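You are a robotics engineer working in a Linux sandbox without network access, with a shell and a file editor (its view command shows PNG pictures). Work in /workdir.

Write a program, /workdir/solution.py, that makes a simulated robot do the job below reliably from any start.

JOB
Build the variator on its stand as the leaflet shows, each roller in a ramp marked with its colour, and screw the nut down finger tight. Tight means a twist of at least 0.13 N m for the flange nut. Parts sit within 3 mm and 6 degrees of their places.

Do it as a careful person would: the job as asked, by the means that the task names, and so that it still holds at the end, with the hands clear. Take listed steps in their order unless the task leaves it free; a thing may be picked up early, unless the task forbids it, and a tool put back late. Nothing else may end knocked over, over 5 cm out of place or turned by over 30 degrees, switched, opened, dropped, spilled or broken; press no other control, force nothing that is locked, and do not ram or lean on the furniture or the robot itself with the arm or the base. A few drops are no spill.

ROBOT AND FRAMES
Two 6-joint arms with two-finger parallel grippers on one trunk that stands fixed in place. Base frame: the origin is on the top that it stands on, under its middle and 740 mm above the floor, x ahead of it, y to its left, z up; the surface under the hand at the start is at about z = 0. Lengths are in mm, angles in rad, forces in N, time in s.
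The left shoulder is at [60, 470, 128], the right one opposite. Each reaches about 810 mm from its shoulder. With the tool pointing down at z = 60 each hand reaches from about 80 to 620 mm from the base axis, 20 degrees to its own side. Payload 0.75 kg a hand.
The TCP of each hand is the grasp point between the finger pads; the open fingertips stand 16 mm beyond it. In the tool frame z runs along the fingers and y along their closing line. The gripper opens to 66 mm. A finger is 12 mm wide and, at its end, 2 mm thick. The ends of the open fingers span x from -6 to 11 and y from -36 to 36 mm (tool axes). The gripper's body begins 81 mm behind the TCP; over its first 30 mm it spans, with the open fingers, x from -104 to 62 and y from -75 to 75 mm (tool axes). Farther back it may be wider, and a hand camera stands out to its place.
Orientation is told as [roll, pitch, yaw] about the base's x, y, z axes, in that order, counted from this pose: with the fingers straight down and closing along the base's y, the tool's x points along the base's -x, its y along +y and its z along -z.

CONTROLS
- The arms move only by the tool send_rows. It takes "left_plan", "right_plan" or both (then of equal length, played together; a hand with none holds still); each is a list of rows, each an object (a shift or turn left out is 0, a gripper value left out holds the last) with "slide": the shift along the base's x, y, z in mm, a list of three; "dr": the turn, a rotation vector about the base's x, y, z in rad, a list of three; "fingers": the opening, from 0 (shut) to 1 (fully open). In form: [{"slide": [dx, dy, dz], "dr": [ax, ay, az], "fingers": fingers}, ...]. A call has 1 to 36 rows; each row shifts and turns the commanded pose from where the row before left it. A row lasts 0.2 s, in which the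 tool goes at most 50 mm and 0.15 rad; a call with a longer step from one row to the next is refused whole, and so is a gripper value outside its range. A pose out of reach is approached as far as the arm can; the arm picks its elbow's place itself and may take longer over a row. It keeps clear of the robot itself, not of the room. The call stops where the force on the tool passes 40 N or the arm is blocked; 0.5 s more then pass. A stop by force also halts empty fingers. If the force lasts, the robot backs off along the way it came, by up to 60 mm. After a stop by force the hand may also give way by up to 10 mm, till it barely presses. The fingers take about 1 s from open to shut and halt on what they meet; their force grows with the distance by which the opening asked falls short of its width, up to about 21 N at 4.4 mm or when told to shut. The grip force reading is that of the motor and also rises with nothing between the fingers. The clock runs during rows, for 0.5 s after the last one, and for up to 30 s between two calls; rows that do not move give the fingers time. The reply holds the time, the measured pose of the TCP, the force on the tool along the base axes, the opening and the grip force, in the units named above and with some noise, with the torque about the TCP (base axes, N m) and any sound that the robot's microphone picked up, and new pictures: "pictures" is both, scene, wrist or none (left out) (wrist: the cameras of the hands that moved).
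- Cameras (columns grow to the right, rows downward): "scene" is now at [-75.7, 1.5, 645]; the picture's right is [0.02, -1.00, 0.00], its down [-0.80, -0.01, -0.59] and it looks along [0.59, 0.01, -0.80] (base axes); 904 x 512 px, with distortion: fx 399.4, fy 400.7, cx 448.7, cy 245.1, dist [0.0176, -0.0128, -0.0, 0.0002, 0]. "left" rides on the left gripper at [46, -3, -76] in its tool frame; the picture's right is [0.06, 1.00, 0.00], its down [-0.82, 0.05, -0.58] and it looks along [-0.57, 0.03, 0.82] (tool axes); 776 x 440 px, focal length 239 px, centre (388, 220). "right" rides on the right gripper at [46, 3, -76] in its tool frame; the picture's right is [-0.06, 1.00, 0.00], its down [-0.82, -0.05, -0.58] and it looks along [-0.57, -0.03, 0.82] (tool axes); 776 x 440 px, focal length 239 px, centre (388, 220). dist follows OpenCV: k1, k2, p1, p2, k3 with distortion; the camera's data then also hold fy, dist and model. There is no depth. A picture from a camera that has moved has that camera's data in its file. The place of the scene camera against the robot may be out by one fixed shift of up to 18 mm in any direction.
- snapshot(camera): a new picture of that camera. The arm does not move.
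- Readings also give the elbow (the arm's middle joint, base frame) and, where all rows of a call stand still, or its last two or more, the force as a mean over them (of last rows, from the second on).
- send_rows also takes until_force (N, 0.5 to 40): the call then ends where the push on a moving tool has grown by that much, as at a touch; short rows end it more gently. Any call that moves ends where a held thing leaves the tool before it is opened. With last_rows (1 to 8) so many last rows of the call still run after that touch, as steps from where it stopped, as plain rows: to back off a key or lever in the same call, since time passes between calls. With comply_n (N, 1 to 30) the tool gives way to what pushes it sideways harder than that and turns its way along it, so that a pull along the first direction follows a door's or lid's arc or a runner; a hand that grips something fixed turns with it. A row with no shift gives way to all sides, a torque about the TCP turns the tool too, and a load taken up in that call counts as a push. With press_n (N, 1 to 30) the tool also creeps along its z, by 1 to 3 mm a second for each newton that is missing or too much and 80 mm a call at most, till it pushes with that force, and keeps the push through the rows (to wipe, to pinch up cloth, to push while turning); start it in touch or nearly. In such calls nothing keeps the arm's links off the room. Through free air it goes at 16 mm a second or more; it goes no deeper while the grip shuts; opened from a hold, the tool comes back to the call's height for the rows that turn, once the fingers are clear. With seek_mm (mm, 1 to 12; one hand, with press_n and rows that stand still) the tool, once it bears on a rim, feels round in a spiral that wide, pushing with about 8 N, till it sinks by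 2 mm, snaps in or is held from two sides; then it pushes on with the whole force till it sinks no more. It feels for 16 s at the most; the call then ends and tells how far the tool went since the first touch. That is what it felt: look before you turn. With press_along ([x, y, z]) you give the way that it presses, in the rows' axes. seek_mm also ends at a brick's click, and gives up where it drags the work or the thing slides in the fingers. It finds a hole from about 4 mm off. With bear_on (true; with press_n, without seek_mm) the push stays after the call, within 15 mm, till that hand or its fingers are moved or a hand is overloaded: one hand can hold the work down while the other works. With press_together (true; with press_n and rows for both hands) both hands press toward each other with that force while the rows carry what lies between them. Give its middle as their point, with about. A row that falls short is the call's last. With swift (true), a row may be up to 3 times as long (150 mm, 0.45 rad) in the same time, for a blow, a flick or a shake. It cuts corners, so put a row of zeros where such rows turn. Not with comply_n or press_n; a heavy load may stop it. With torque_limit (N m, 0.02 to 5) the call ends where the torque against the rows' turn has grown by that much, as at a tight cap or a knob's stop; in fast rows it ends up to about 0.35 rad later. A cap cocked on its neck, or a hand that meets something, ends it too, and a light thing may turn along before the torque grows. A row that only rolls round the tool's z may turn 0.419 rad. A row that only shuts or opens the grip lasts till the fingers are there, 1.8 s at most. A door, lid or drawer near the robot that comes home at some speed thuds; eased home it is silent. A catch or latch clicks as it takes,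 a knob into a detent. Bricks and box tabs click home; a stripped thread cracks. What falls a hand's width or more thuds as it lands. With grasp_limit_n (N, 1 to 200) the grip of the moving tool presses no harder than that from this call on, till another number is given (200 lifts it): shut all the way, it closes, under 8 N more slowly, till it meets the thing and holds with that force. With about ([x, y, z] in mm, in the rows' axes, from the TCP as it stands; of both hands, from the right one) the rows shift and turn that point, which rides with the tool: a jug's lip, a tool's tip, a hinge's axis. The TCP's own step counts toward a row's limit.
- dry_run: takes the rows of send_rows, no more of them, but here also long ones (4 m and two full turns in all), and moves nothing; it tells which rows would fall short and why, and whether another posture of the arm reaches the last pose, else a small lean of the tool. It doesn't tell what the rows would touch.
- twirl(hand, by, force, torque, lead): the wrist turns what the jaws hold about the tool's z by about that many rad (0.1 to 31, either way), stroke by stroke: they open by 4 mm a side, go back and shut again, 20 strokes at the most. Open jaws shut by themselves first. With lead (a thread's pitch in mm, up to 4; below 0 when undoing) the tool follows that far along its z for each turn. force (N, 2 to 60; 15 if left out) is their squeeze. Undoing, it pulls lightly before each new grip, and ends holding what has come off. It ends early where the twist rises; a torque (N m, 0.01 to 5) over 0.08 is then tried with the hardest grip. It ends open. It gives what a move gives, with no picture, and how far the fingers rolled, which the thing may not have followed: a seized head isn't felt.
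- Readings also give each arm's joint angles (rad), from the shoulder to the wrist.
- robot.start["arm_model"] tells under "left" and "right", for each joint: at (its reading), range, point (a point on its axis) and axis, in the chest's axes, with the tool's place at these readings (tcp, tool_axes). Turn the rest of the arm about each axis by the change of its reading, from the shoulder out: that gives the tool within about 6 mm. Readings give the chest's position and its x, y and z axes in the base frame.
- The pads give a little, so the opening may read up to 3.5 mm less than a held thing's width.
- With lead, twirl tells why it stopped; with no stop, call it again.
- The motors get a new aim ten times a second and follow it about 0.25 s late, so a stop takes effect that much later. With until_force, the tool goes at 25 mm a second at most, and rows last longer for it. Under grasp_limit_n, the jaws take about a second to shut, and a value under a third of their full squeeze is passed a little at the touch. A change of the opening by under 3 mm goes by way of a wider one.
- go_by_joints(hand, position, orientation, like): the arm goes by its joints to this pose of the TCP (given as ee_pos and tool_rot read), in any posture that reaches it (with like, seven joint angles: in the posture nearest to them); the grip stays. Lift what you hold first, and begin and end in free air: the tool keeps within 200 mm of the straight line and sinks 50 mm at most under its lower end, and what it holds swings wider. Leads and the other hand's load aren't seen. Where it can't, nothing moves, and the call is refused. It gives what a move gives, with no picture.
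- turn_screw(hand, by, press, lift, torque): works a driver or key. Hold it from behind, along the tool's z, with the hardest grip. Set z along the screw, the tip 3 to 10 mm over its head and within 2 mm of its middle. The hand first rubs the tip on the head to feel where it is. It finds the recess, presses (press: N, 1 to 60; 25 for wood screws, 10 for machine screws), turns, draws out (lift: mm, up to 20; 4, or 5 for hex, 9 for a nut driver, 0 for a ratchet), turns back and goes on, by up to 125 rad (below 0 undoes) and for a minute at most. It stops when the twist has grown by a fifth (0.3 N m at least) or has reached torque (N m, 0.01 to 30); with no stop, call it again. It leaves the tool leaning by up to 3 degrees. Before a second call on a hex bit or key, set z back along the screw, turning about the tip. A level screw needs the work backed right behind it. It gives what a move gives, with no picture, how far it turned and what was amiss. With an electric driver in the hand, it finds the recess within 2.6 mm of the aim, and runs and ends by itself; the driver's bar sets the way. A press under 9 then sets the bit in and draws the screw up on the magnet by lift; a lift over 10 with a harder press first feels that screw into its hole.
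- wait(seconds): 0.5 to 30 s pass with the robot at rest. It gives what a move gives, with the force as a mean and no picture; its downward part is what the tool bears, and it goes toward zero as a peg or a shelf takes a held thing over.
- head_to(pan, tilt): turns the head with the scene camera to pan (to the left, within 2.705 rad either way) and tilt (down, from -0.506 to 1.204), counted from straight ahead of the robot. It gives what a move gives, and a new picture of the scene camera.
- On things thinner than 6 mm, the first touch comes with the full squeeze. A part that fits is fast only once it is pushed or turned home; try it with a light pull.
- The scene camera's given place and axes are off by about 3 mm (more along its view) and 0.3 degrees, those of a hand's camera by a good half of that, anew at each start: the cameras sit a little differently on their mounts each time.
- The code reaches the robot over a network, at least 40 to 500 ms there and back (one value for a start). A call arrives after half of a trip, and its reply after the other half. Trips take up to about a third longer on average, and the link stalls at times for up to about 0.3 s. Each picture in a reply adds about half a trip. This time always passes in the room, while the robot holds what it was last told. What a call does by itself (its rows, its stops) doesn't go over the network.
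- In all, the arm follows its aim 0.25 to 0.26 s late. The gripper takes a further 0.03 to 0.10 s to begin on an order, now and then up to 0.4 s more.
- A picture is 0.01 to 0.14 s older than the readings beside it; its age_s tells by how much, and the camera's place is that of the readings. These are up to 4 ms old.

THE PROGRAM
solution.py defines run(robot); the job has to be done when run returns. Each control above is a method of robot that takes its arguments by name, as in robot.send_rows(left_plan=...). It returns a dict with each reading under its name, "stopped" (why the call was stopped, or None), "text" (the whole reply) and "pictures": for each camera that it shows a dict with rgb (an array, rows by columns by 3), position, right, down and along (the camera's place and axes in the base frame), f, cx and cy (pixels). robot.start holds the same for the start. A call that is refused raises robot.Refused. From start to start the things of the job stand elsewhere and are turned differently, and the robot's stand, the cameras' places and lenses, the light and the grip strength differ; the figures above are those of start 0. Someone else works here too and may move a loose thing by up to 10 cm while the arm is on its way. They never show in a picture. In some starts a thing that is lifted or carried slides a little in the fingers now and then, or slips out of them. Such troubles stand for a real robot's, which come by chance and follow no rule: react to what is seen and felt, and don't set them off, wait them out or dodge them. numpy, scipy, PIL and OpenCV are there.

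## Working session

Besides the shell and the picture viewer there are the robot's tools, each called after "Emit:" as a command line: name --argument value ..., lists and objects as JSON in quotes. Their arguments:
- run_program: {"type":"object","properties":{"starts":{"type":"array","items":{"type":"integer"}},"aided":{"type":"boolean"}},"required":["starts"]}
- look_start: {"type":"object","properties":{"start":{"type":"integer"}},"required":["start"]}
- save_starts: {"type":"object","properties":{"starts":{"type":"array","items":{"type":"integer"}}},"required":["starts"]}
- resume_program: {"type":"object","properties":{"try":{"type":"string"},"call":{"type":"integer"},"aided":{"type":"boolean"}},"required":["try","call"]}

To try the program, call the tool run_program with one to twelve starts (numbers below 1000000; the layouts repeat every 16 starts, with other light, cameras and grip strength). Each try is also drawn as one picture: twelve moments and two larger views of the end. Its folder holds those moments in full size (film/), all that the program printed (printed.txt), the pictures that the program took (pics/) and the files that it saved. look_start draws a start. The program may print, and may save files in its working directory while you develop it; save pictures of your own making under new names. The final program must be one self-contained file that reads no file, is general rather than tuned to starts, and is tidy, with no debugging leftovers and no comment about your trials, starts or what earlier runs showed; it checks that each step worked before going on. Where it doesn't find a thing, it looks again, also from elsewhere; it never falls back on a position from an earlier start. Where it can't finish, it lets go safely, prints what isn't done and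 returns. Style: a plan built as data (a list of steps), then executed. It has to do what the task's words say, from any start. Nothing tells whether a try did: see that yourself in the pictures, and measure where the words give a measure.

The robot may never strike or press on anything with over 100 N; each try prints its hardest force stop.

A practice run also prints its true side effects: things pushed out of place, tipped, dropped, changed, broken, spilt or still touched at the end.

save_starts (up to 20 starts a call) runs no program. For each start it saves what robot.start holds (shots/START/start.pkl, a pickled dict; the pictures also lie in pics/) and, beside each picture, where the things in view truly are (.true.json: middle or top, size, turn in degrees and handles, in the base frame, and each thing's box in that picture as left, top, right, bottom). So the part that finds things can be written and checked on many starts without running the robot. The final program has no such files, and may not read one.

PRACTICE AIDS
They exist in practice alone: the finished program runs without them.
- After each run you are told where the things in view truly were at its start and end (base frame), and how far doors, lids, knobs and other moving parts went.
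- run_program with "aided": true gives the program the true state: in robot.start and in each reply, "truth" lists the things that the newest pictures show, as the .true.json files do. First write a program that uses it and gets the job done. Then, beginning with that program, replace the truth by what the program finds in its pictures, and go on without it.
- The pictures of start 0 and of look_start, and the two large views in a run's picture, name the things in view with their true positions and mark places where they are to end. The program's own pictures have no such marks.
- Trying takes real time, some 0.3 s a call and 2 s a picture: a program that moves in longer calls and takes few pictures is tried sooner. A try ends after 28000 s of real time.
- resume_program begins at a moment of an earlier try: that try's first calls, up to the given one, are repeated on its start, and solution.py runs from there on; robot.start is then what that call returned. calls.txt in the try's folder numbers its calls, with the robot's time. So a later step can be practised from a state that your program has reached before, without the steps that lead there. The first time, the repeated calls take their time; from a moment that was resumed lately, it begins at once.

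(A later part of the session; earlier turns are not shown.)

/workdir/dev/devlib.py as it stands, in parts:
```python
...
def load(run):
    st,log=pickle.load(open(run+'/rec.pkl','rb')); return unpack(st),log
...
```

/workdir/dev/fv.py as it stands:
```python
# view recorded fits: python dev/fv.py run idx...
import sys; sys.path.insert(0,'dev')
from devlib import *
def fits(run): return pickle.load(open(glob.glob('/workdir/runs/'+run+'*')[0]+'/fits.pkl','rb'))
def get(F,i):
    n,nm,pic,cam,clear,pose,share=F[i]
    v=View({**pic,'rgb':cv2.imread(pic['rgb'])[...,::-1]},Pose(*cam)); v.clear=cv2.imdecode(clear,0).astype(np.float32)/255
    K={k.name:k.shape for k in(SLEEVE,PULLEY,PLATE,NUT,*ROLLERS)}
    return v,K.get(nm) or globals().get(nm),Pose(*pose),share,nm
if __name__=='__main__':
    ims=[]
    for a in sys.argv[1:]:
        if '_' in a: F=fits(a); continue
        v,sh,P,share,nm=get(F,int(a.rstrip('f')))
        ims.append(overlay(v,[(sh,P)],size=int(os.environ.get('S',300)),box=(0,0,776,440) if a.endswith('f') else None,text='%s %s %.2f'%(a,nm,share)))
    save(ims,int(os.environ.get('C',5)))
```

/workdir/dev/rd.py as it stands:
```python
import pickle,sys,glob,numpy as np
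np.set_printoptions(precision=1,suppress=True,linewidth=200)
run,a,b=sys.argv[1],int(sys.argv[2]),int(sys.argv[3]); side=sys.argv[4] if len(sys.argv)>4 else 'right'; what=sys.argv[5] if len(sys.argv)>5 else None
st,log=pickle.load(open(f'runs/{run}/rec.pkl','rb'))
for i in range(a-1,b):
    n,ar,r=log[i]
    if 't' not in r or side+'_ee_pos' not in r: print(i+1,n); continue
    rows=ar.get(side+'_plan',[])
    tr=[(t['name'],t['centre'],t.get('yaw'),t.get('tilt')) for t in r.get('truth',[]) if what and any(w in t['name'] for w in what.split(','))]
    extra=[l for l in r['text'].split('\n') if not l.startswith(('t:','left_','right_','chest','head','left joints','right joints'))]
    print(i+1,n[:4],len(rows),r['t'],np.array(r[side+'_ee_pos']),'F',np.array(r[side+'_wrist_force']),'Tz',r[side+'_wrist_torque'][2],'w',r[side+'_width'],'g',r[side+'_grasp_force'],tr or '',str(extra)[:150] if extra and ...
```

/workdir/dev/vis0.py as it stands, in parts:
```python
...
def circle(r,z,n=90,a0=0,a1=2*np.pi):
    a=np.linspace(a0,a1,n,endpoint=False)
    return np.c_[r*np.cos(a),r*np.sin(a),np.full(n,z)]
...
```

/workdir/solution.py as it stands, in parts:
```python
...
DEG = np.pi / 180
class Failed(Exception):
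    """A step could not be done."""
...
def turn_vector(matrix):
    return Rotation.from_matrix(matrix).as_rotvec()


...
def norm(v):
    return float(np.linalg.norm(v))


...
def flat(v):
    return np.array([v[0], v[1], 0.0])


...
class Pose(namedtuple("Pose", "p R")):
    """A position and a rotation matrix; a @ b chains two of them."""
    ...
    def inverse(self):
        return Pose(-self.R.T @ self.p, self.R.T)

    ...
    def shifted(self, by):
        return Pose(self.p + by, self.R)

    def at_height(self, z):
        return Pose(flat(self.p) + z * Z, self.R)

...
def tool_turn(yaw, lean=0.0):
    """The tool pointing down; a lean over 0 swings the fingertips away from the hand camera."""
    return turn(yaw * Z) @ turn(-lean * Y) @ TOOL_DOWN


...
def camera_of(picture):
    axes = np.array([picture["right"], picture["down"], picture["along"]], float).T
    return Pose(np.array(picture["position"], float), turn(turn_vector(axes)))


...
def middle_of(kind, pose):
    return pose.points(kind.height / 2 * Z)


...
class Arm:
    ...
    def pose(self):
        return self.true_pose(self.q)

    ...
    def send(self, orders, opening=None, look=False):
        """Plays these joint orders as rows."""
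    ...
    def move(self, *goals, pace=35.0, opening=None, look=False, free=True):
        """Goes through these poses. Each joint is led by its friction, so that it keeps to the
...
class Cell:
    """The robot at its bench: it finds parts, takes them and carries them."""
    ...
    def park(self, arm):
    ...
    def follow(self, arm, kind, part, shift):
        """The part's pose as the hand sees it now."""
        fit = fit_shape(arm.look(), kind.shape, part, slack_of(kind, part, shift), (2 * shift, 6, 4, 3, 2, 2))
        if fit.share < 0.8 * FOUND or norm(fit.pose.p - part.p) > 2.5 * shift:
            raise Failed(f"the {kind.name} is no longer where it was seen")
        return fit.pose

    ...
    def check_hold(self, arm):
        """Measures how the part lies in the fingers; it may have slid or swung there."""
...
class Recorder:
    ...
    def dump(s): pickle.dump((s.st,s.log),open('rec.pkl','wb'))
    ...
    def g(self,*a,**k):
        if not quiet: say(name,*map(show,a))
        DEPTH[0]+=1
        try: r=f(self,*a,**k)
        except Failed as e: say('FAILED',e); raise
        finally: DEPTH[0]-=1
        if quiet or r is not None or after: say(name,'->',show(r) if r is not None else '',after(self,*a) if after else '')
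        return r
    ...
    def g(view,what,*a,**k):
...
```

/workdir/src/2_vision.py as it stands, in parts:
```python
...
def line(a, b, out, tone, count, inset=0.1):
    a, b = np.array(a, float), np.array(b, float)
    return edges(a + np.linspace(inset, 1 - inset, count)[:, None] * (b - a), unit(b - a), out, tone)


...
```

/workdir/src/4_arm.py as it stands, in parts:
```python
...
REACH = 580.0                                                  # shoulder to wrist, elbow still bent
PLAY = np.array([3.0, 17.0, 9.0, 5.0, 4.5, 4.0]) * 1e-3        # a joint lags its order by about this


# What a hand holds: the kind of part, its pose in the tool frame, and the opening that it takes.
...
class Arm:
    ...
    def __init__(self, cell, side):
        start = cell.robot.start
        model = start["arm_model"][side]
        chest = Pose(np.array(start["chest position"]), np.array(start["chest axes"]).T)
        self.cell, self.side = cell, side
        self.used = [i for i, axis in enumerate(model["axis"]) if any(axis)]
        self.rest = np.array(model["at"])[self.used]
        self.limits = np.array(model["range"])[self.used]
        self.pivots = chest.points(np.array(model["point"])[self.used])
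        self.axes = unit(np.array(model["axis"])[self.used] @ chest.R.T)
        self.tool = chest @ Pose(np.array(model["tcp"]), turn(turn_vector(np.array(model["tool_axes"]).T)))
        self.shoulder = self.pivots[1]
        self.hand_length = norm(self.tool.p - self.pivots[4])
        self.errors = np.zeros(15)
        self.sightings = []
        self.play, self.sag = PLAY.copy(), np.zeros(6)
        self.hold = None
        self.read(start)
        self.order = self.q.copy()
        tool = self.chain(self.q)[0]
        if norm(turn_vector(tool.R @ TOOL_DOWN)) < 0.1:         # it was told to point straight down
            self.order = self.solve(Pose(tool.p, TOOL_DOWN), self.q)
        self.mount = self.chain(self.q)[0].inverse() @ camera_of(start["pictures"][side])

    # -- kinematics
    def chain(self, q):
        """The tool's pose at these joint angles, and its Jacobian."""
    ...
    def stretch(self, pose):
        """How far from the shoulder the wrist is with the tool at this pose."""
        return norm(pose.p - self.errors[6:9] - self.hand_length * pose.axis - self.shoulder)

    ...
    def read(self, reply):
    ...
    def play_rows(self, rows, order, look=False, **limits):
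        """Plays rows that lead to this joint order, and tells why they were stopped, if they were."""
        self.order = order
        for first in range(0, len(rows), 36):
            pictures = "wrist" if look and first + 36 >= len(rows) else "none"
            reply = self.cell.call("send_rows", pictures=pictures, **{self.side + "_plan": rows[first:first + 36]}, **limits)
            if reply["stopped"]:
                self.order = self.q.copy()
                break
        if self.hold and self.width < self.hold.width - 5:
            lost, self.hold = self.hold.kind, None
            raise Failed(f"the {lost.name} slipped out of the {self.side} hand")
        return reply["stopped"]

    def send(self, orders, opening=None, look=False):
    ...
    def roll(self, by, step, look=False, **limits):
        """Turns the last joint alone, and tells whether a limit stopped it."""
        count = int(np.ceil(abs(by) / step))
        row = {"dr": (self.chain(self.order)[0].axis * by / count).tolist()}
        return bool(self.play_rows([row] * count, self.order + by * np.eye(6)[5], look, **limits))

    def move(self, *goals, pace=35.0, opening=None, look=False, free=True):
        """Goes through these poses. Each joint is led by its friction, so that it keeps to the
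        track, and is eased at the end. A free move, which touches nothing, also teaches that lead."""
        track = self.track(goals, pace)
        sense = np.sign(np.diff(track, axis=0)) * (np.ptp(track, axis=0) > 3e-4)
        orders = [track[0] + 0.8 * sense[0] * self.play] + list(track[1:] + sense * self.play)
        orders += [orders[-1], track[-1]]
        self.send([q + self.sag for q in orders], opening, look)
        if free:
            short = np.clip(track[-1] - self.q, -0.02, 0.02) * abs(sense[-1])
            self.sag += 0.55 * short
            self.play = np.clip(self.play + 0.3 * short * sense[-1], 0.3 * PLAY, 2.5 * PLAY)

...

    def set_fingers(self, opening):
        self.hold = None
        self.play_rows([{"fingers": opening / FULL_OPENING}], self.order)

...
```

```bash
cd /workdir
cat > dev/exp5.py <<'E'

import pickle
def run(robot):
    cell=Cell(robot); arm=cell.right; L=[]
    goal=Pose(np.array([290.,-90,140]),tool_turn(0.8))
    arm.move(arm.pose.at_height(230),goal.at_height(200),goal)
    def step(tag,*ds,wait=0):
        o=arm.order.copy()
        if wait: cell.call('wait',seconds=wait)
        else: arm.send([o+d for d in np.cumsum(ds,0)])
        L.append((tag,arm.order.copy(),arm.q.copy(),cell.t))
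    c0=cell.call
    def call(*a,**k):
        r=c0(*a,**k); cell.t=r['t']; return r
    cell.call=call
    z=np.zeros(6); sc=np.array([1,3,2,1,1,1.])*1e-3
    for _ in range(6): step('zero',z)
    for _ in range(3): step('wait',wait=1)
    for s,n in((1,12),(-1,24),(1,12)):
        for _ in range(n): step('ramp1',s*1.5*sc)
    for _ in range(3): step('wait',wait=1)
    for s,n in((1,5),(-1,10),(1,10)):
        for _ in range(n): step('ramp4',s*4*sc)
    for _ in range(5): step('wait',wait=1)
    for j in (1,2):
        e=np.eye(6)[j]*sc[j]
        for s,n in((-1,8),(1,8)):
            for _ in range(n): step('only%d'%j,s*4*e)
    for s in(1,-1,1,-1):
        step('long',*[s*4*sc]*8)
        for _ in range(2): step('wait',wait=1)
        step('zero',z)
    pickle.dump(L,open('L.pkl','wb'))
E
cat src/[1-7]*.py dev/exp5.py > solution.py
```

```text
(no output)
```

Emit:
run_program --starts '[3,11]' --aided true

```text
start 3: the program ran to its end; ended at 184 s after 139 calls; force stops 0; side effects: none; picture: runs/020_start3/film.png
truly, at the start (base frame, mm): steel sleeve middle [174.0, -201.0, 19.0], turned 174.0 degrees; variator pulley middle [366.0, 219.0, 24.0], turned -40.0 degrees; red roller middle [301.0, -195.0, 19.0], turned 0.0 degrees; green roller middle [246.0, -195.0, 19.0], turned 0.0 degrees; red roller middle [246.0, -257.0, 19.0], turned 0.0 degrees; green roller middle [301.0, -257.0, 19.0], turned 0.0 degrees; red roller middle [301.0, -319.0, 19.0], turned 0.0 degrees; green roller middle [246.0, -319.0, 19.0], turned 0.0 degrees; ramp plate middle [431.0, -59.0, 21.0], turned 101.0 degrees; flange nut middle [477.0, -162.0, 12.0], turned -85.0 degrees; brown shorts middle [366.0, 566.0, 38.0], its own corners (two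 of the hem, then the upper outer ends) [[376.0, 612.0, 5.0], [246.0, 603.0, 5.0], [248.0, 498.0, 10.0], [396.0, 473.0, 6.0]], the middle of its top edge [290.0, 546.0, 5.0], 18% lying open; small yellow tub middle [345.0, 560.0, 43.0], turned -90.0 degrees; variator stand middle [295.0, -60.0, 49.0], turned -90.0 degrees; variator parts board middle [340.0, -60.0, 7.0], turned -90.0 degrees
truly, at the end (base frame, mm): steel sleeve middle [174.0, -201.0, 19.0], turned 174.0 degrees; variator pulley middle [366.0, 219.0, 24.0], turned -40.0 degrees; red roller middle [301.0, -195.0, 19.0], turned 0.0 degrees; green roller middle [246.0, -195.0, 19.0], turned 0.0 degrees; red roller middle [246.0, -257.0, 19.0], turned 0.0 degrees; green roller middle [301.0, -257.0, 19.0], turned 0.0 degrees; red roller middle [301.0, -319.0, 19.0], turned 0.0 degrees; green roller middle [246.0, -319.0, 19.0], turned 0.0 degrees; ramp plate middle [431.0, -59.0, 21.0], turned 101.0 degrees; flange nut middle [477.0, -162.0, 12.0], turned -85.0 degrees; variator stand middle [295.0, -60.0, 49.0], turned -90.0 degrees; variator parts board middle [340.0, -60.0, 7.0], turned -90.0 degrees; brown shorts middle [366.0, 566.0, 38.0], its own corners (two of the hem, then the upper outer ends) [[376.0, 612.0, 5.0], [246.0, 603.0, 5.0], [248.0, 498.0, 10.0], [396.0, 473.0, 6.0]], the middle of its top edge [290.0, 546.0, 5.0], 18% lying open; small yellow tub middle [345.0, 560.0, 43.0], turned -90.0 degrees; variator leaflet middle [617.0, -101.0, 133.0], turned -87.0 degrees

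start 11: the program ran to its end; ended at 150 s after 139 calls; force stops 0; side effects: none; picture: runs/020_start11/film.png
truly, at the start (base frame, mm): steel sleeve middle [357.0, 229.0, 29.0], turned 64.0 degrees; variator pulley middle [153.0, -27.0, 14.0], turned -101.0 degrees; red roller middle [301.0, -195.0, 19.0], turned 0.0 degrees; green roller middle [246.0, -195.0, 19.0], turned 0.0 degrees; red roller middle [246.0, -257.0, 19.0], turned 0.0 degrees; green roller middle [301.0, -257.0, 19.0], turned 0.0 degrees; red roller middle [301.0, -319.0, 19.0], turned 0.0 degrees; green roller middle [246.0, -319.0, 19.0], turned 0.0 degrees; ramp plate middle [416.0, -151.0, 21.0], turned -178.0 degrees; flange nut middle [405.0, -4.0, 16.0], turned -127.0 degrees; brown shorts middle [366.0, 566.0, 38.0], its own corners (two of the hem, then the upper outer ends) [[376.0, 612.0, 5.0], [246.0, 603.0, 5.0], [248.0, 498.0, 10.0], [396.0, 473.0, 6.0]], the middle of its top edge [290.0, 546.0, 5.0], 18% lying open; small yellow tub middle [345.0, 560.0, 43.0], turned -90.0 degrees; variator stand middle [295.0, -60.0, 49.0], turned -90.0 degrees; variator parts board middle [340.0, -60.0, 7.0], turned -90.0 degrees; variator leaflet middle [587.0, -60.0, 133.0], turned -89.0 degrees
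truly, at the end (base frame, mm): steel sleeve middle [357.0, 229.0, 29.0], turned 64.0 degrees; variator pulley middle [153.0, -27.0, 14.0], turned -101.0 degrees; red roller middle [301.0, -195.0, 19.0], turned 0.0 degrees; green roller middle [246.0, -195.0, 19.0], turned 0.0 degrees; red roller middle [246.0, -257.0, 19.0], turned 0.0 degrees; green roller middle [301.0, -257.0, 19.0], turned 0.0 degrees; red roller middle [301.0, -319.0, 19.0], turned 0.0 degrees; green roller middle [246.0, -319.0, 19.0], turned 0.0 degrees; ramp plate middle [416.0, -151.0, 21.0], turned -178.0 degrees; flange nut middle [405.0, -4.0, 16.0], turned -127.0 degrees; variator stand middle [295.0, -60.0, 49.0], turned -90.0 degrees; variator parts board middle [340.0, -60.0, 7.0], turned -90.0 degrees; brown shorts middle [366.0, 566.0, 38.0], its own corners (two of the hem, then the upper outer ends) [[376.0, 612.0, 5.0], [246.0, 603.0, 5.0], [248.0, 498.0, 10.0], [396.0, 473.0, 6.0]], the middle of its top edge [290.0, 546.0, 5.0], 18% lying open; small yellow tub middle [345.0, 560.0, 43.0], turned -90.0 degrees; variator leaflet middle [587.0, -60.0, 133.0], turned -89.0 degrees
```

```bash
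cd /workdir; cat > dev/jl.py <<'E'
import pickle,numpy as np,cv2,sys
W=np.full((1020,1500,3),255,np.uint8)
L=pickle.load(open(f'runs/{sys.argv[1]}/L.pkl','rb')); O=np.array([l[1] for l in L])*1e3; Q=np.array([l[2] for l in L])*1e3
dx=1450/len(L)
for j in range(6):
    oy=95+j*168; sc=[3,1,1.5,3,3,3][j]; b=Q[0,j]
    for t in range(-60,61,10):
        if abs(t*sc)<84: cv2.line(W,(0,int(oy-t*sc)),(1500,int(oy-t*sc)),(215,215,215) if t else (90,90,90))
    cv2.putText(W,'j%d'%j,(0,oy),0,.5,(0,0,0))
    for V,col in((O,(0,170,0)),(Q,(255,0,0))):
        P=np.c_[30+np.arange(len(L))*dx,oy-(V[:,j]-b)*sc].astype(np.int32); cv2.polylines(W,[P],False,col,1,cv2.LINE_AA)
        for p in P: cv2.circle(W,tuple(map(int,p)),2,col,-1)
for i,l in enumerate(L):
    if i==0 or l[0]!=L[i-1][0]: cv2.putText(W,l[0][:5] if i<115 else l[0][0],(int(25+i*dx),12),0,.35,(0,0,0))
cv2.imwrite('v/a.png',W[...,::-1])
E
python dev/jl.py 020_start11
```

```text
(no output)
```

View /workdir/v/a.png

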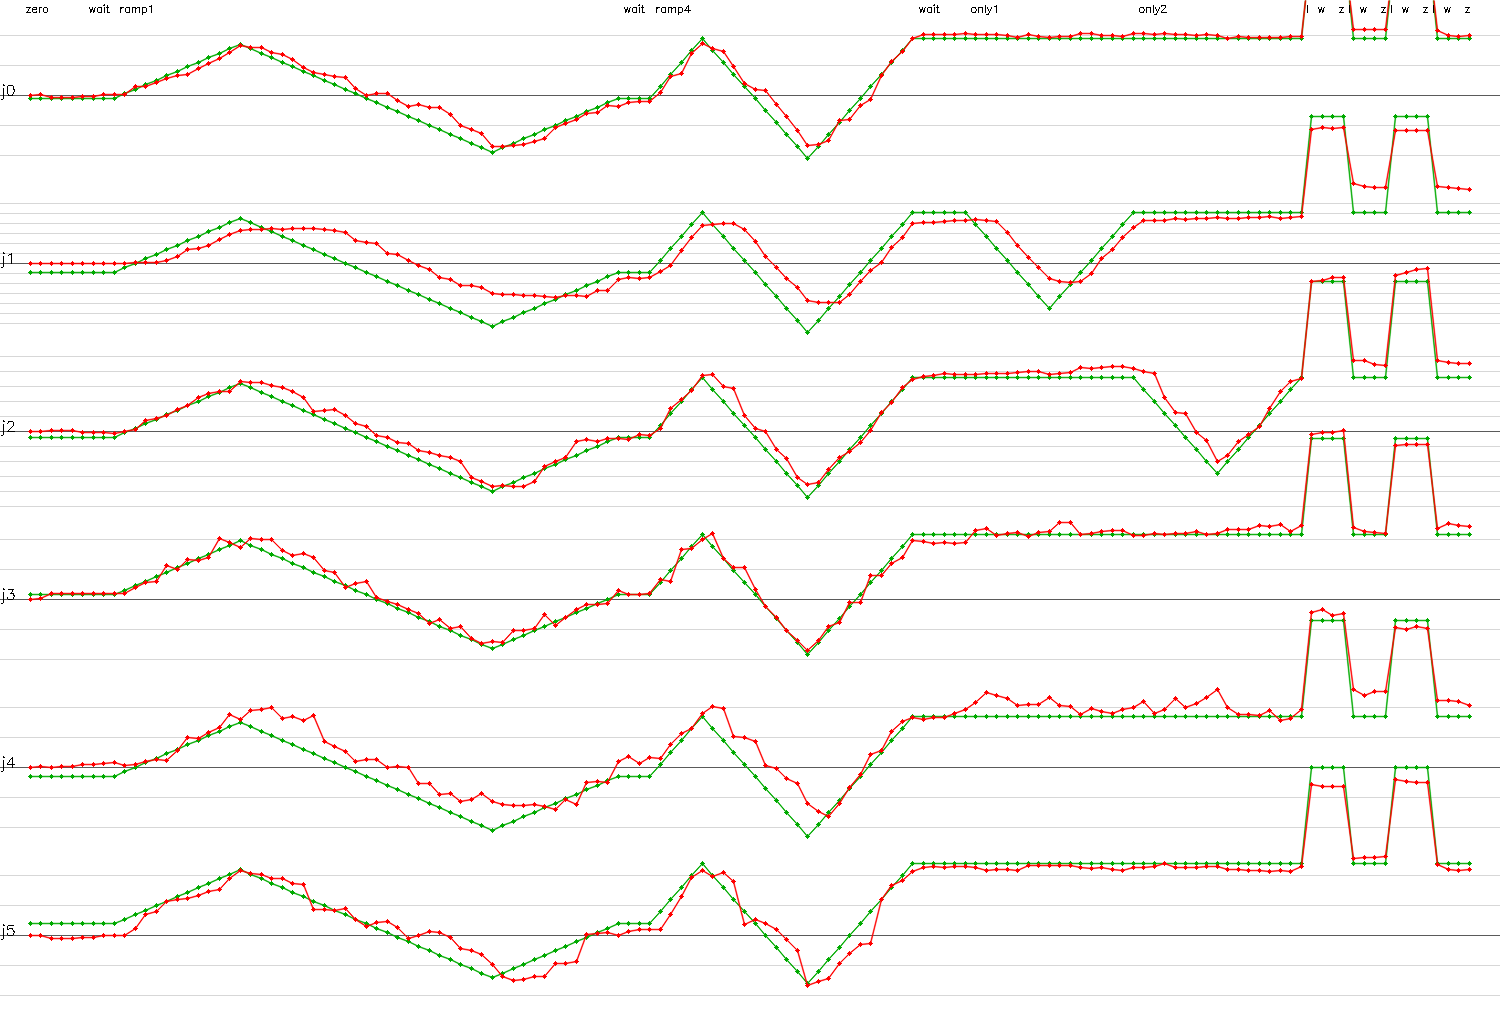

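```bash
cd /workdir; C=2 S=740 python dev/fv.py 019_start13 89f 91f 019_start25 100f 019_start3 48f
```

```text
(no output)
```

View /workdir/v/a.png

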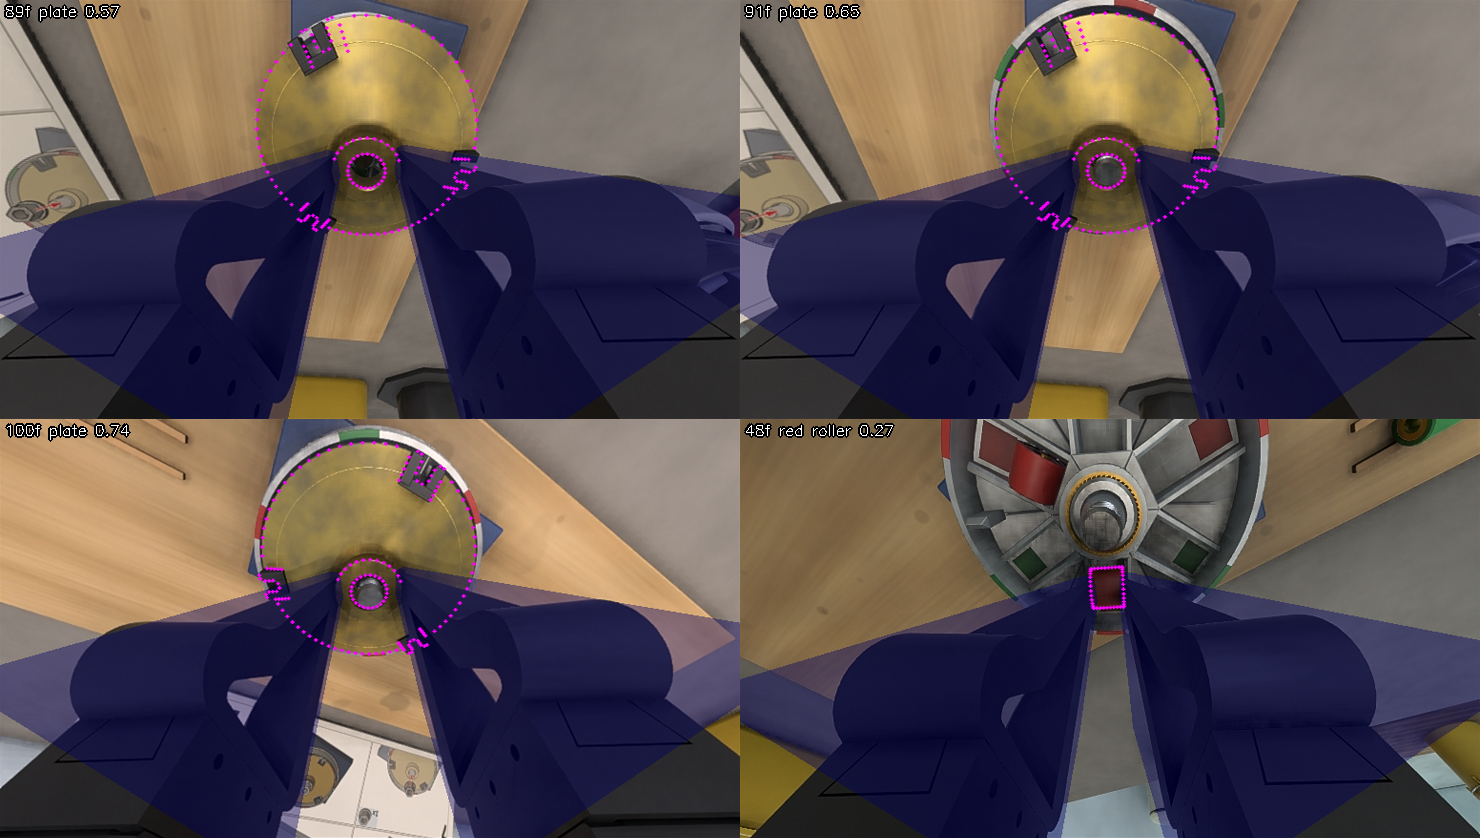

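```bash
cd /workdir; awk '$2>=188 && $2<=212' runs/019_start21/out.txt | cut -c1-200; python dev/rd.py 019_start21 196 204 right roller | cut -c1-330; awk '$2>=340 && $2<=352' runs/019_start21/out.txt | cut -c1-200; python dev/rd.py 019_start21 343 348 right nut;  python dev/rd.py 019_start7 350 357 right plate
```

```text
 367 188      #68 green roller fit[ 245.8 -317.1   20.2]<t90 y90> sh0.98 n42 d [-0.2 -0.3  1.4]
 369 190      #69 green roller fit[ 245.8 -317.2   20.5]<t90 y90> sh0.93 n44 d [ 0.  -0.1  0.3]
 371 191      set_fingers ->  0 w 12.9
 372 192      #70 green roller fit[ 3.1 -6.7 18.5]<t90 y90> sh0.87 n23 d [-0.1 -0.1  0.2]
 377 193    #71 green roller fit[ 4.2 -6.6 18.8]<t90 y90> sh0.29 n21 d [1.1 0.1 0.3]
 377 193    #72 green roller fit[ 4.3 -6.4 18.7]<t90 y90> sh0.30 n23 d [1.2 0.3 3.2]
 377 193    #73 pulley fit[297.5 -51.7  34. ]<t0 y28> sh0.84 n248 d [ 0.7 -0.1  0.5]
 386 199    lower [305.1 -22.5  50.4]<t90 y178>
 388 201      #74 green roller fit[ 4.3 -6.6 18.8]<t90 y90> sh0.19 n21 d [ 0.1  0.1 -0. ]
 388 201      #75 green roller fit[ 3.7 -6.6 18.9]<t90 y90> sh0.30 n23 d [-0.5  0.   3.1]
 388 201      feel_in [305.1 -22.5  50.4]<t90 y178> 8.48
 388 201        FAILED the right hand cannot reach [300. -11.  70.]
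 388 201      FAILED the right hand cannot reach [300. -11.  70.]
 388 201    FAILED the right hand cannot reach [299. -11.  88.]
 388 201  lay_roller green roller 1
 388 201    put_aside right
 388 201      set_down right [162.  -21.2   8.7]<t90 y168>
 392 202        #76 green roller fit[ 4.5 -6.6 19. ]<t90 y90> sh0.70 n23 d [ 0.8 -0.   0.1]
 399 207        set_fingers ->  31 w 31.0
 401 208    inspect green roller [155.5 -19.8   8.7]
 402 209      #77 green roller fit[162.7 -22.9   8.6]<t90 y168> sh0.95 n44 d [ 7.2 -3.1 -0. ]
 402 209    inspect -> (right [162.7 -22.9   8.6]<t90 y168>) 
 402 209    pick right green roller [162.7 -22.9   8.6]<t90 y168> [156.9 -18.1  27.3]<t0 y78>
 406 211      #78 green roller fit[163.  -23.1   9. ]<t90 y168> sh0.95 n42 d [ 0.3 -0.2  0.4]
196 send 4 382.3 [298.4 -26.6  74.6] F [ 7.5 15.1  0.9] Tz -0.01 w 12.9 g 32.6 [('red roller', [319.0, -46.0, 50.0], 28.0, 90), ('green roller', [246.0, -195.0, 19.0], 0.0, 90), ('red roller', [294.0, -87.0, 50.0], 89.0, 90), ('green roller', [301.0, -257.0, 19.0], 0.0, 90), ('red roller', [271.0, -44.0, 50.0], 148.0, 90), ('gre
197 send 4 383.8 [297.  -26.5  78.4] F [4.4 9.4 0.1] Tz -0.07 w 12.9 g 33.1 [('red roller', [319.0, -46.0, 50.0], 28.0, 90), ('green roller', [246.0, -195.0, 19.0], 0.0, 90), ('red roller', [294.0, -87.0, 50.0], 89.0, 90), ('green roller', [301.0, -257.0, 19.0], 0.0, 90), ('red roller', [271.0, -44.0, 50.0], 148.0, 90), ('green 
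198 send 4 385.1 [297.9 -27.9  77. ] F [4.2 7.4 0.5] Tz 0.02 w 12.9 g 32.8 [('red roller', [319.0, -46.0, 50.0], 28.0, 90), ('green roller', [246.0, -195.0, 19.0], 0.0, 90), ('red roller', [294.0, -87.0, 50.0], 89.0, 90), ('green roller', [301.0, -257.0, 19.0], 0.0, 90), ('red roller', [271.0, -44.0, 50.0], 148.0, 90), ('green r
199 send 4 386.5 [297.6 -27.2  78.2] F [ 1.2  2.  -0.9] Tz -0.01 w 12.9 g 33.3 [('red roller', [319.0, -46.0, 50.0], 28.0, 90), ('green roller', [246.0, -195.0, 19.0], 0.0, 90), ('red roller', [294.0, -87.0, 50.0], 89.0, 90), ('green roller', [301.0, -257.0, 19.0], 0.0, 90), ('red roller', [271.0, -44.0, 50.0], 148.0, 90), ('gre
200 send 6 388.3 [298.3 -26.3  74.4] F [-5.1 -8.5 -2.4] Tz 0.02 w 12.9 g 33.3 [('red roller', [319.0, -46.0, 50.0], 28.0, 90), ('green roller', [246.0, -195.0, 19.0], 0.0, 90), ('red roller', [294.0, -87.0, 50.0], 89.0, 90), ('green roller', [301.0, -257.0, 19.0], 0.0, 90), ('red roller', [271.0, -44.0, 50.0], 148.0, 90), ('gree
201 snapshot
202 send 14 392.3 [156.4 -24.1  45.1] F [-1.6 -4.4 -1.3] Tz 0.0 w 12.9 g 33.1 [('red roller', [319.0, -46.0, 50.0], 28.0, 90), ('green roller', [246.0, -195.0, 19.0], 0.0, 90), ('red roller', [294.0, -87.0, 50.0], 89.0, 90), ('green roller', [301.0, -257.0, 19.0], 0.0, 90), ('red roller', [271.0, -44.0, 50.0], 148.0, 90), ('gree
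203 send 5 393.9 [155.4 -25.7  30.9] F [-1.8 -6.7 -3.3] Tz 0.02 w 12.9 g 32.9 [('red roller', [319.0, -46.0, 50.0], 28.0, 90), ('green roller', [246.0, -195.0, 19.0], 0.0, 90), ('red roller', [294.0, -87.0, 50.0], 89.0, 90), ('green roller', [301.0, -257.0, 19.0], 0.0, 90), ('red roller', [271.0, -44.0, 50.0], 148.0, 90), ('gree
204 send 6 395.7 [157.6 -26.5  24. ] F [ 0.7 -6.1 -0.6] Tz 0.05 w 12.9 g 33.0 [('red roller', [319.0, -46.0, 50.0], 28.0, 90), ('green roller', [246.0, -195.0, 19.0], 0.0, 90), ('red roller', [294.0, -87.0, 50.0], 89.0, 90), ('green roller', [301.0, -257.0, 19.0], 0.0, 90), ('red roller', [271.0, -44.0, 50.0], 148.0, 90), ('gree
 642 340    roll -> False q 1.44 lag 0.010 twist 0.03 z 99.0
 645 341    roll -> False q 2.75 lag 0.001 twist 0.07 z 98.9
 647 343    set_fingers ->  30 w 30.0
 650 344      roll -> False q -2.58 lag -0.022 twist 0.01 z 100.7
 650 344      #122 covered_pulley fit[298.2 -50.9  52.9]<t0 y28> sh0.74 n224 d [ 0.3 -0.2  0.2]
 650 344      #123 nut fit[297.5 -51.7  77.5]<t0 y52> sh0.84 n70 d [-0.7 -0.8  2.8]
 654 347      set_fingers ->  0 w 22.7
 655 348      set_fingers ->  30 w 29.7
 655 348      FAILED the fingers did not close well on the nut
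 655 348    FAILED the fingers did not close well on the nut
 655 348  nut_is_tight
 661 349    #124 covered_pulley fit[298.  -51.2  52.9]<t0 y27> sh0.59 n333 d [-0.2 -0.3 -0. ]
 661 349    #125 nut fit[298.1 -52.   79.1]<t0 y49> sh0.99 n72 d [ 0.1 -0.8  4.3]
 661 349  nut_is_tight -> False 
 661 349  tighten_nut
 666 351      roll -> False q -2.58 lag -0.017 twist 0.03 z 118.0
 666 351      #126 covered_pulley fit[298.  -51.   53.1]<t0 y28> sh0.80 n241 d [0.  0.2 0.1]
 666 351      #127 nut fit[298.1 -51.3  79. ]<t0 y50> sh0.85 n71 d [ 0.1 -0.3  4.1]
343 send 1 647.1 [300.  -60.3  94.5] F [3.8 6.  0.7] Tz 0.03 w 30.0 g 0.1 [('flange nut', [295.0, -59.0, 86.0], 51.0, 0)] 
344 send 14 650.5 [299.5 -60.9  97.6] F [4.8 7.1 2.5] Tz -0.01 w 30.0 g 0.0 [('flange nut', [295.0, -59.0, 86.0], 51.0, 0)] 
345 send 4 652.1 [298.5 -59.6  94.2] F [4.4 8.6 3.1] Tz 0.0 w 30.0 g 0.1 [('flange nut', [295.0, -59.0, 86.0], 51.0, 0)] 
346 send 4 653.5 [297.4 -61.   93.6] F [ 3.4  3.  -0.2] Tz -0.01 w 30.0 g 0.1 [('flange nut', [295.0, -59.0, 86.0], 51.0, 0)] 
347 send 1 654.5 [297.2 -60.8  93.6] F [ 3.1  5.  -0.8] Tz 0.01 w 22.7 g 32.5 [('flange nut', [295.0, -59.0, 86.0], 51.0, 0)] 
348 send 1 655.4 [297.5 -61.   93.7] F [ 3.   4.7 -0.5] Tz 0.0 w 29.7 g 0.1 [('flange nut', [295.0, -59.0, 86.0], 51.0, 0)] 
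350 send 6 629.4 [290.5 -55.5 107.7] F [ 2.4  5.9 -0.6] Tz -0.05 w 26.9 g 32.3 [('ramp plate', [296.0, -58.0, 86.0], -90.0, 0)] 
351 send 6 631.2 [291.4 -55.7 103.6] F [-5.4 -9.1 -4.8] Tz -0.05 w 26.9 g 32.9 [('ramp plate', [297.0, -58.0, 81.0], -90.0, 0)] 
352 send 6 633.0 [291.7 -55.1  99.4] F [ 0.6 -0.2 -2.7] Tz -0.05 w 26.9 g 33.3 [('ramp plate', [297.0, -57.0, 77.0], -90.0, 1)] 
353 send 6 634.7 [292.  -55.2  96.6] F [2.7 4.4 2.6] Tz 0.02 w 26.9 g 32.8 [('ramp plate', [297.0, -58.0, 75.0], -90.0, 1)] 
354 snapshot
355 send 7 636.9 [291.3 -54.9  96.6] F [-0.2 -1.1 -1.4] Tz 0.01 w 26.9 g 33.1 [('ramp plate', [297.0, -57.0, 74.0], -88.0, 0)] 
356 send 7 638.8 [290.9 -55.1  96.7] F [ 1.6  0.1 -1.2] Tz -0.05 w 26.9 g 32.9 [('ramp plate', [296.0, -58.0, 75.0], -91.0, 0)] 
357 send 7 640.8 [290.7 -55.1  95.4] F [ 0.4  1.5 -0.2] Tz -0.01 w 26.9 g 32.9 [('ramp plate', [296.0, -58.0, 73.0], -91.0, 0)] 
```

```bash
cd /workdir; cp -r src v/src_019; python - <<'E'
import re
p='src/4_arm.py'; s=open(p).read()
s=s.replace('''PLAY = np.array([3.0, 17.0, 9.0, 5.0, 4.5, 4.0]) * 1e-3        # a joint lags its order by about this

''','''SHOULDER = np.eye(6)[1]
PLAY = np.array([2.0, 8.0, 6.5, 1.3, 3.5, 1.8]) * 1e-3         # friction holds the joints back by this
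PLAY_PER_MM, SAG_PER_MM = 22e-6, 55e-6                         # the shoulder's, for each mm of lever
''')
s=s.replace('''        self.play, self.sag = PLAY.copy(), np.zeros(6)
''','''        self.sense, self.offset = np.zeros(6), np.zeros(6)
''')
s=s.replace('''        self.mount = self.chain(self.q)[0].inverse() @ camera_of(start["pictures"][side])
''','''        self.mount = tool.inverse() @ camera_of(start["pictures"][side])
''')
s=s.replace('''            if reply["stopped"]:
                self.order = self.q.copy()
                break
        if self.hold and self.width < self.hold.width - 5:
            lost, self.hold = self.hold.kind, None
            raise Failed(f"the {lost.name} slipped out of the {self.side} hand")
        return reply["stopped"]
''','''            stopped = reply["stopped"] or ("out of reach" if "out of reach" in reply["text"] else None)
            if stopped:
                self.order, self.offset = self.q.copy(), np.zeros(6)
                break
        if self.hold and self.width < self.hold.width - 5:
            lost, self.hold = self.hold, None
            self.cell.bench.expect(lost.kind, middle_of(lost.kind, self.pose @ lost.pose))
            raise Failed(f"the {lost.kind.name} slipped out of the {self.side} hand")
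        return stopped
''')
a=s.index('    def move(self'); b=s.index('    def set_fingers')
s=s[:a]+'''    def order_for(self, q):
        """The order that brings the joints to q against the arm's weight and their friction."""
        lever = norm(flat(self.chain(q)[0].p - self.shoulder)) * SHOULDER
        return q + self.offset - SAG_PER_MM * lever + self.sense * (PLAY + PLAY_PER_MM * lever)

    def move(self, *goals, pace=35.0, opening=None, look=False, free=True):
        """Goes through these poses. What a free move, which touches nothing, falls short by is
        added to the orders that follow."""
        track = self.track(goals, pace)
        steps = np.diff(track, axis=0) * (np.ptp(track, axis=0) > 6e-4)
        orders = []
        for q, step in zip(track, np.r_[steps[:1], steps]):
            self.sense = np.where(step == 0, self.sense, np.sign(step))
            orders.append(self.order_for(q))
        overstretched = self.stretch(self.pose) > REACH + 10
        self.send(orders[overstretched:] + orders[-1:], opening, look)
        if free:
            self.offset += np.clip(track[-1] - self.q, -0.02, 0.02)

    def settle(self, goal, within=0.5):
        """Goes to a pose and corrects until the readings agree with it."""
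        for _ in range(6):
            miss = goal.p - self.pose.p
            if norm(miss * [1, 1, 0.5]) < within and norm(turn_vector(goal.R @ self.pose.R.T)) < within * DEG:
                break
            self.move(goal, pace=12.0)

    def relax(self):
        """Stops pushing against whatever the hand touches."""
        self.sense = np.zeros(6)
        self.send([self.order_for(self.q)])

'''+s[b:]
s=s.replace('''        row = {"dr": (self.chain(self.order)[0].axis * by / count).tolist()}
''','''        row = {"dr": (self.chain(self.order)[0].axis * by / count).tolist()}
        self.sense[5] = np.sign(by)
''')
open(p,'w').write(s)
E
cat > dev/exp6.py <<'E'

import pickle
def run(robot):
    np.set_printoptions(precision=1,suppress=True)
    cell=Cell(robot); arm=cell.right; out=open('out.txt','w'); rng=np.random.default_rng(1)
    for a in (cell.left,cell.right): cell.park(a); print(a.side,a.pose.p,file=out)
    def miss(g): return g.p-arm.pose.p, round(norm(turn_vector(g.R@arm.pose.R.T))/DEG,1)
    for k in range(7):
        p=np.array([295.,-60,150])+rng.uniform(-30,30,3)*[1,1,0] if k%2==0 else np.array([270.,-270,120])
        goal=Pose(p,tool_turn(rng.uniform(-0.5,2.2)))
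        arm.move(arm.pose.at_height(170),goal.at_height(170),goal,pace=22.); print('arrive',*miss(goal),file=out)
        goal=goal.shifted(-9*Z); arm.move(goal,pace=6.); print(' down',*miss(goal),file=out)
        for _ in range(5):
            arm.move(goal,pace=12.); print('  settle',*miss(goal),file=out)
        if k%2==0:
            for d in (4,4,8):
                goal=goal.shifted(-d*Z); arm.move(goal,pace=4.,free=False); print('   lower',d,*miss(goal),file=out)
    out.close()
E
cat src/[1-7]*.py dev/exp6.py > solution.py
```

```text
(no output)
```

Emit:
run_program --starts '[0,10]' --aided true

```text
start 0: the program ran to its end; ended at 110 s after 63 calls; force stops 0; side effects: none; picture: runs/021_start0/film.png
truly, at the start (base frame, mm): steel sleeve middle [178.0, 3.0, 12.0], turned 92.0 degrees; variator pulley middle [315.0, 184.0, 24.0], turned 57.0 degrees; red roller middle [301.0, -195.0, 19.0], turned 0.0 degrees; green roller middle [246.0, -195.0, 19.0], turned 0.0 degrees; red roller middle [246.0, -257.0, 19.0], turned 0.0 degrees; green roller middle [301.0, -257.0, 19.0], turned 0.0 degrees; red roller middle [301.0, -319.0, 19.0], turned 0.0 degrees; green roller middle [246.0, -319.0, 19.0], turned 0.0 degrees; ramp plate middle [437.0, -162.0, 21.0], turned -18.0 degrees; flange nut middle [197.0, -181.0, 6.0], turned -90.0 degrees; variator stand middle [295.0, -60.0, 49.0], turned -90.0 degrees; variator parts board middle [340.0, -60.0, 7.0], turned -90.0 degrees; variator leaflet middle [621.0, -77.0, 133.0], turned -92.0 degrees
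truly, at the end (base frame, mm): steel sleeve middle [178.0, 3.0, 12.0], turned 92.0 degrees; variator pulley middle [315.0, 184.0, 24.0], turned 57.0 degrees; red roller middle [301.0, -195.0, 19.0], turned 0.0 degrees; green roller middle [246.0, -195.0, 19.0], turned 0.0 degrees; red roller middle [246.0, -257.0, 19.0], turned 0.0 degrees; green roller middle [301.0, -257.0, 19.0], turned 0.0 degrees; red roller middle [301.0, -319.0, 19.0], turned 0.0 degrees; green roller middle [246.0, -319.0, 19.0], turned 0.0 degrees; ramp plate middle [437.0, -162.0, 21.0], turned -18.0 degrees; flange nut middle [197.0, -181.0, 6.0], turned -90.0 degrees; variator stand middle [295.0, -60.0, 49.0], turned -90.0 degrees; variator parts board middle [340.0, -60.0, 7.0], turned -90.0 degrees; brown shorts middle [366.0, 566.0, 38.0], its own corners (two of the hem, then the upper outer ends) [[376.0, 612.0, 5.0], [246.0, 603.0, 5.0], [248.0, 498.0, 10.0], [396.0, 473.0, 6.0]], the middle of its top edge [290.0, 546.0, 5.0], 18% lying open; small yellow tub middle [345.0, 560.0, 43.0], turned -90.0 degrees; variator leaflet middle [621.0, -77.0, 133.0], turned -92.0 degrees

start 10: the program ran to its end; ended at 116 s after 63 calls; force stops 0; side effects: none; picture: runs/021_start10/film.png
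truly, at the start (base frame, mm): steel sleeve middle [437.0, 133.0, 29.0], turned -86.0 degrees; variator pulley middle [318.0, 121.0, 24.0], turned -135.0 degrees; red roller middle [301.0, -195.0, 19.0], turned 0.0 degrees; green roller middle [246.0, -195.0, 19.0], turned 0.0 degrees; red roller middle [246.0, -257.0, 19.0], turned 0.0 degrees; green roller middle [301.0, -257.0, 19.0], turned 0.0 degrees; red roller middle [301.0, -319.0, 19.0], turned 0.0 degrees; green roller middle [246.0, -319.0, 19.0], turned 0.0 degrees; ramp plate middle [423.0, -71.0, 21.0], turned -168.0 degrees; flange nut middle [175.0, -108.0, 6.0], turned 10.0 degrees; variator stand middle [295.0, -60.0, 49.0], turned -90.0 degrees; variator parts board middle [340.0, -60.0, 7.0], turned -90.0 degrees; variator leaflet middle [627.0, 2.0, 133.0], turned -89.0 degrees
truly, at the end (base frame, mm): steel sleeve middle [437.0, 133.0, 29.0], turned -86.0 degrees; variator pulley middle [318.0, 121.0, 24.0], turned -135.0 degrees; red roller middle [301.0, -195.0, 19.0], turned 0.0 degrees; green roller middle [246.0, -195.0, 19.0], turned 0.0 degrees; red roller middle [246.0, -257.0, 19.0], turned 0.0 degrees; green roller middle [301.0, -257.0, 19.0], turned 0.0 degrees; red roller middle [301.0, -319.0, 19.0], turned 0.0 degrees; green roller middle [246.0, -319.0, 19.0], turned 0.0 degrees; ramp plate middle [423.0, -71.0, 21.0], turned -168.0 degrees; flange nut middle [175.0, -108.0, 6.0], turned 10.0 degrees; variator stand middle [295.0, -60.0, 49.0], turned -90.0 degrees; variator parts board middle [340.0, -60.0, 7.0], turned -90.0 degrees; brown shorts middle [365.0, 567.0, 38.0], its own corners (two of the hem, then the upper outer ends) [[376.0, 612.0, 5.0], [246.0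, 603.0, 5.0], [247.0, 498.0, 10.0], [395.0, 473.0, 6.0]], the middle of its top edge [290.0, 546.0, 5.0], 18% lying open; small yellow tub middle [345.0, 560.0, 43.0], turned -90.0 degrees; variator leaflet middle [627.0, 2.0, 133.0], turned -89.0 degrees
```

```bash
cd /workdir; paste runs/021_start0/out.txt runs/021_start10/out.txt | column -t -s$'\t'; cat runs/021_start0/printed.txt | tail
```

```text
bash: column: command not found
```

```bash
cd /workdir; paste runs/021_start0/out.txt runs/021_start10/out.txt | expand -t 42
```

```text
left [327.2 471.8 210.9]                  left [324.9 469.3 213.5]
right [ 328.7 -470.   203.1]              right [ 328.9 -470.8  203.2]
arrive [0.6 1.2 2.1] 0.4                  arrive [ 1.9  4.1 -0.9] 0.6
 down [ 0.2 -0.7 -1. ] 0.3                 down [ 2.  -0.6  4.6] 0.8
  settle [ 0.  -0.4  0. ] 0.4               settle [-1.9 -1.2 -0.4] 0.2
  settle [ 0.   1.2 -0.6] 0.2               settle [0.  0.  0.5] 0.2
  settle [-1.1 -1.  -0.7] 0.8               settle [ 0.  -0.2  0.7] 0.1
  settle [0.6 1.2 1.3] 0.4                  settle [ 0.9  0.5 -1.1] 0.2
  settle [ 0.7 -0.9  0.9] 0.3               settle [ 0.2 -0.9 -1.8] 0.3
   lower 4 [-0.5 -0.4 -1. ] 0.1              lower 4 [ 0.7 -0.3  2.5] 0.2
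   lower 4 [-0.6 -0.1 -2.4] 0.2              lower 4 [ 0.4 -0.7  1.5] 0.3
   lower 8 [-0.6  0.3 -1.6] 0.3              lower 8 [ 0.4 -0.8  0.9] 0.4
arrive [ 1.1  0.1 -3.2] 0.6               arrive [-1.6 -0.5 -1.7] 0.5
 down [-0.5  0.8  1.4] 0.3                 down [ 1.7  0.7 -0.1] 0.2
  settle [-0.6  0.6  0.6] 0.2               settle [0.3 1.6 0.7] 0.2
  settle [-0.5 -1.1 -1.5] 0.6               settle [-0.1 -1.4  0.3] 0.4
  settle [0.4 0.1 0.8] 0.4                  settle [-0.2 -0.1  0.2] 0.4
  settle [ 0.   0.2 -1. ] 0.4               settle [0.  1.5 0.6] 0.2
  settle [1.  0.4 1.6] 0.5                  settle [-0.6 -0.6 -1. ] 0.2
arrive [-1.9  0.5  2.9] 0.2               arrive [ 3.5 -1.8  0.7] 0.3
 down [-0.2 -0.9 -0.4] 0.2                 down [-3.4 -0.   1.6] 0.1
  settle [ 0.6  0.6 -0.4] 0.4               settle [0.5 0.7 0.3] 0.4
  settle [0.3 0.1 0. ] 0.2                  settle [ 0.5 -0.4  0.4] 0.3
  settle [-0.5 -1.3  0.2] 0.4               settle [-1.   0.4 -1.1] 0.2
  settle [ 0.2  0.9 -0.5] 0.3               settle [-0.   0.7  0.1] 0.2
  settle [ 1.3  0.8 -1.2] 0.3               settle [ 0.5 -1.8  0.6] 0.4
   lower 4 [-0.5 -1.   0.5] 0.3              lower 4 [0.2 0.2 0.3] 0.2
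   lower 4 [-0.5 -1.1  2.7] 0.2              lower 4 [0.1 1.8 2.1] 0.5
   lower 8 [-0.9 -1.3  1.6] 0.4              lower 8 [ 0.3  2.  -0.9] 0.5
arrive [ 0.7 -1.   0.1] 0.4               arrive [-0.1  2.3 -0.1] 0.5
 down [-0.1  0.5  0.1] 0.2                 down [ 0.2 -0.  -0.4] 0.6
  settle [ 0.3 -0.2  0.5] 0.3               settle [ 0.1 -0.4 -1.5] 0.1
  settle [-0.4  0.5 -2. ] 0.3               settle [0.4 0.3 0.4] 0.2
  settle [-0.6  0.4  1.3] 0.4               settle [0.1 0.1 0.1] 0.4
  settle [-0.7 -0.1 -1.3] 0.4               settle [-0.1 -0.8 -0.4] 0.5
  settle [ 0.1 -0.3  1. ] 0.2               settle [ 0.4 -0.5  0.1] 0.2
arrive [-2.3  0.4  2.4] 0.6               arrive [-3.9  1.6  1.7] 0.6
 down [ 0.6 -0.9 -1.3] 0.3                 down [ 0.9 -1.1  1.3] 0.4
  settle [ 0.5 -0.7  0.1] 0.1               settle [ 0.7 -0.9 -3. ] 0.2
  settle [-0.7  0.7  0.3] 0.5               settle [0.1 0.7 2. ] 0.2
  settle [0.9 0.4 0.9] 0.1                  settle [0.3 0.1 0.3] 0.4
  settle [0.7 0.3 0.3] 0.1                  settle [-0.4 -0.7  0.3] 0.3
  settle [ 0.1 -0.4 -0.3] 0.1               settle [-0.3 -0.4  0.2] 0.2
   lower 4 [-0.6 -0.8 -0.7] 0.2              lower 4 [0.4 0.9 2.6] 0.2
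   lower 4 [-0.2  0.3 -0.8] 0.3              lower 4 [-0.3 -2.2 -1. ] 0.9
   lower 8 [-0.1 -0.2  1.1] 0.2              lower 8 [0.6 1.3 0.9] 0.3
arrive [ 0.4  0.3 -2.2] 0.0               arrive [3.7 1.  0.7] 0.5
 down [ 0.1 -0.3 -0.2] 0.0                 down [-1.2  0.7 -0.9] 0.3
  settle [-0.1 -0.6  0.7] 0.0               settle [-0.4  0.2  0.9] 0.2
  settle [ 0.4  0.2 -0.9] 0.2               settle [-0.5  0.7  0.6] 0.3
  settle [-0.4  1.1  1.4] 0.6               settle [ 0.1  0.2 -1. ] 0.4
  settle [-0.9 -0.6 -1.2] 0.4               settle [ 1.  -0.8  0.7] 0.2
  settle [1.7 0.2 0.8] 0.7                  settle [-0.6  0.  -0.1] 0.3
arrive [-1.8 -0.4  0.3] 0.5               arrive [-2.   0.5 -2.2] 0.4
 down [ 0.  -0.4  0.5] 0.2                 down [-0.5 -0.7  1.3] 0.4
  settle [-0.1 -0.1  0.7] 0.2               settle [ 0.7 -0.6  2.1] 0.4
  settle [ 0.  -0.3 -0.6] 0.3               settle [-0.5  1.5 -0.7] 0.4
  settle [-0.4  0.6  1. ] 0.2               settle [ 1.1 -0.6 -1.7] 0.2
  settle [-1.6 -1.  -1.6] 0.4               settle [ 0.5 -0.3  1. ] 0.3
  settle [0.6 1.2 0.6] 0.3                  settle [0.3 0.  1.2] 0.2
   lower 4 [ 1.4 -0.2  1. ] 0.2              lower 4 [0.3 0.6 0.5] 0.4
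   lower 4 [ 1.  -0.6 -0.3] 0.2              lower 4 [-0.2 -0.5 -1.5] 0.1
   lower 8 [ 0.7 -0.7 -0.5] 0.2              lower 8 [ 0.5  0.2 -1.5] 0.1
```

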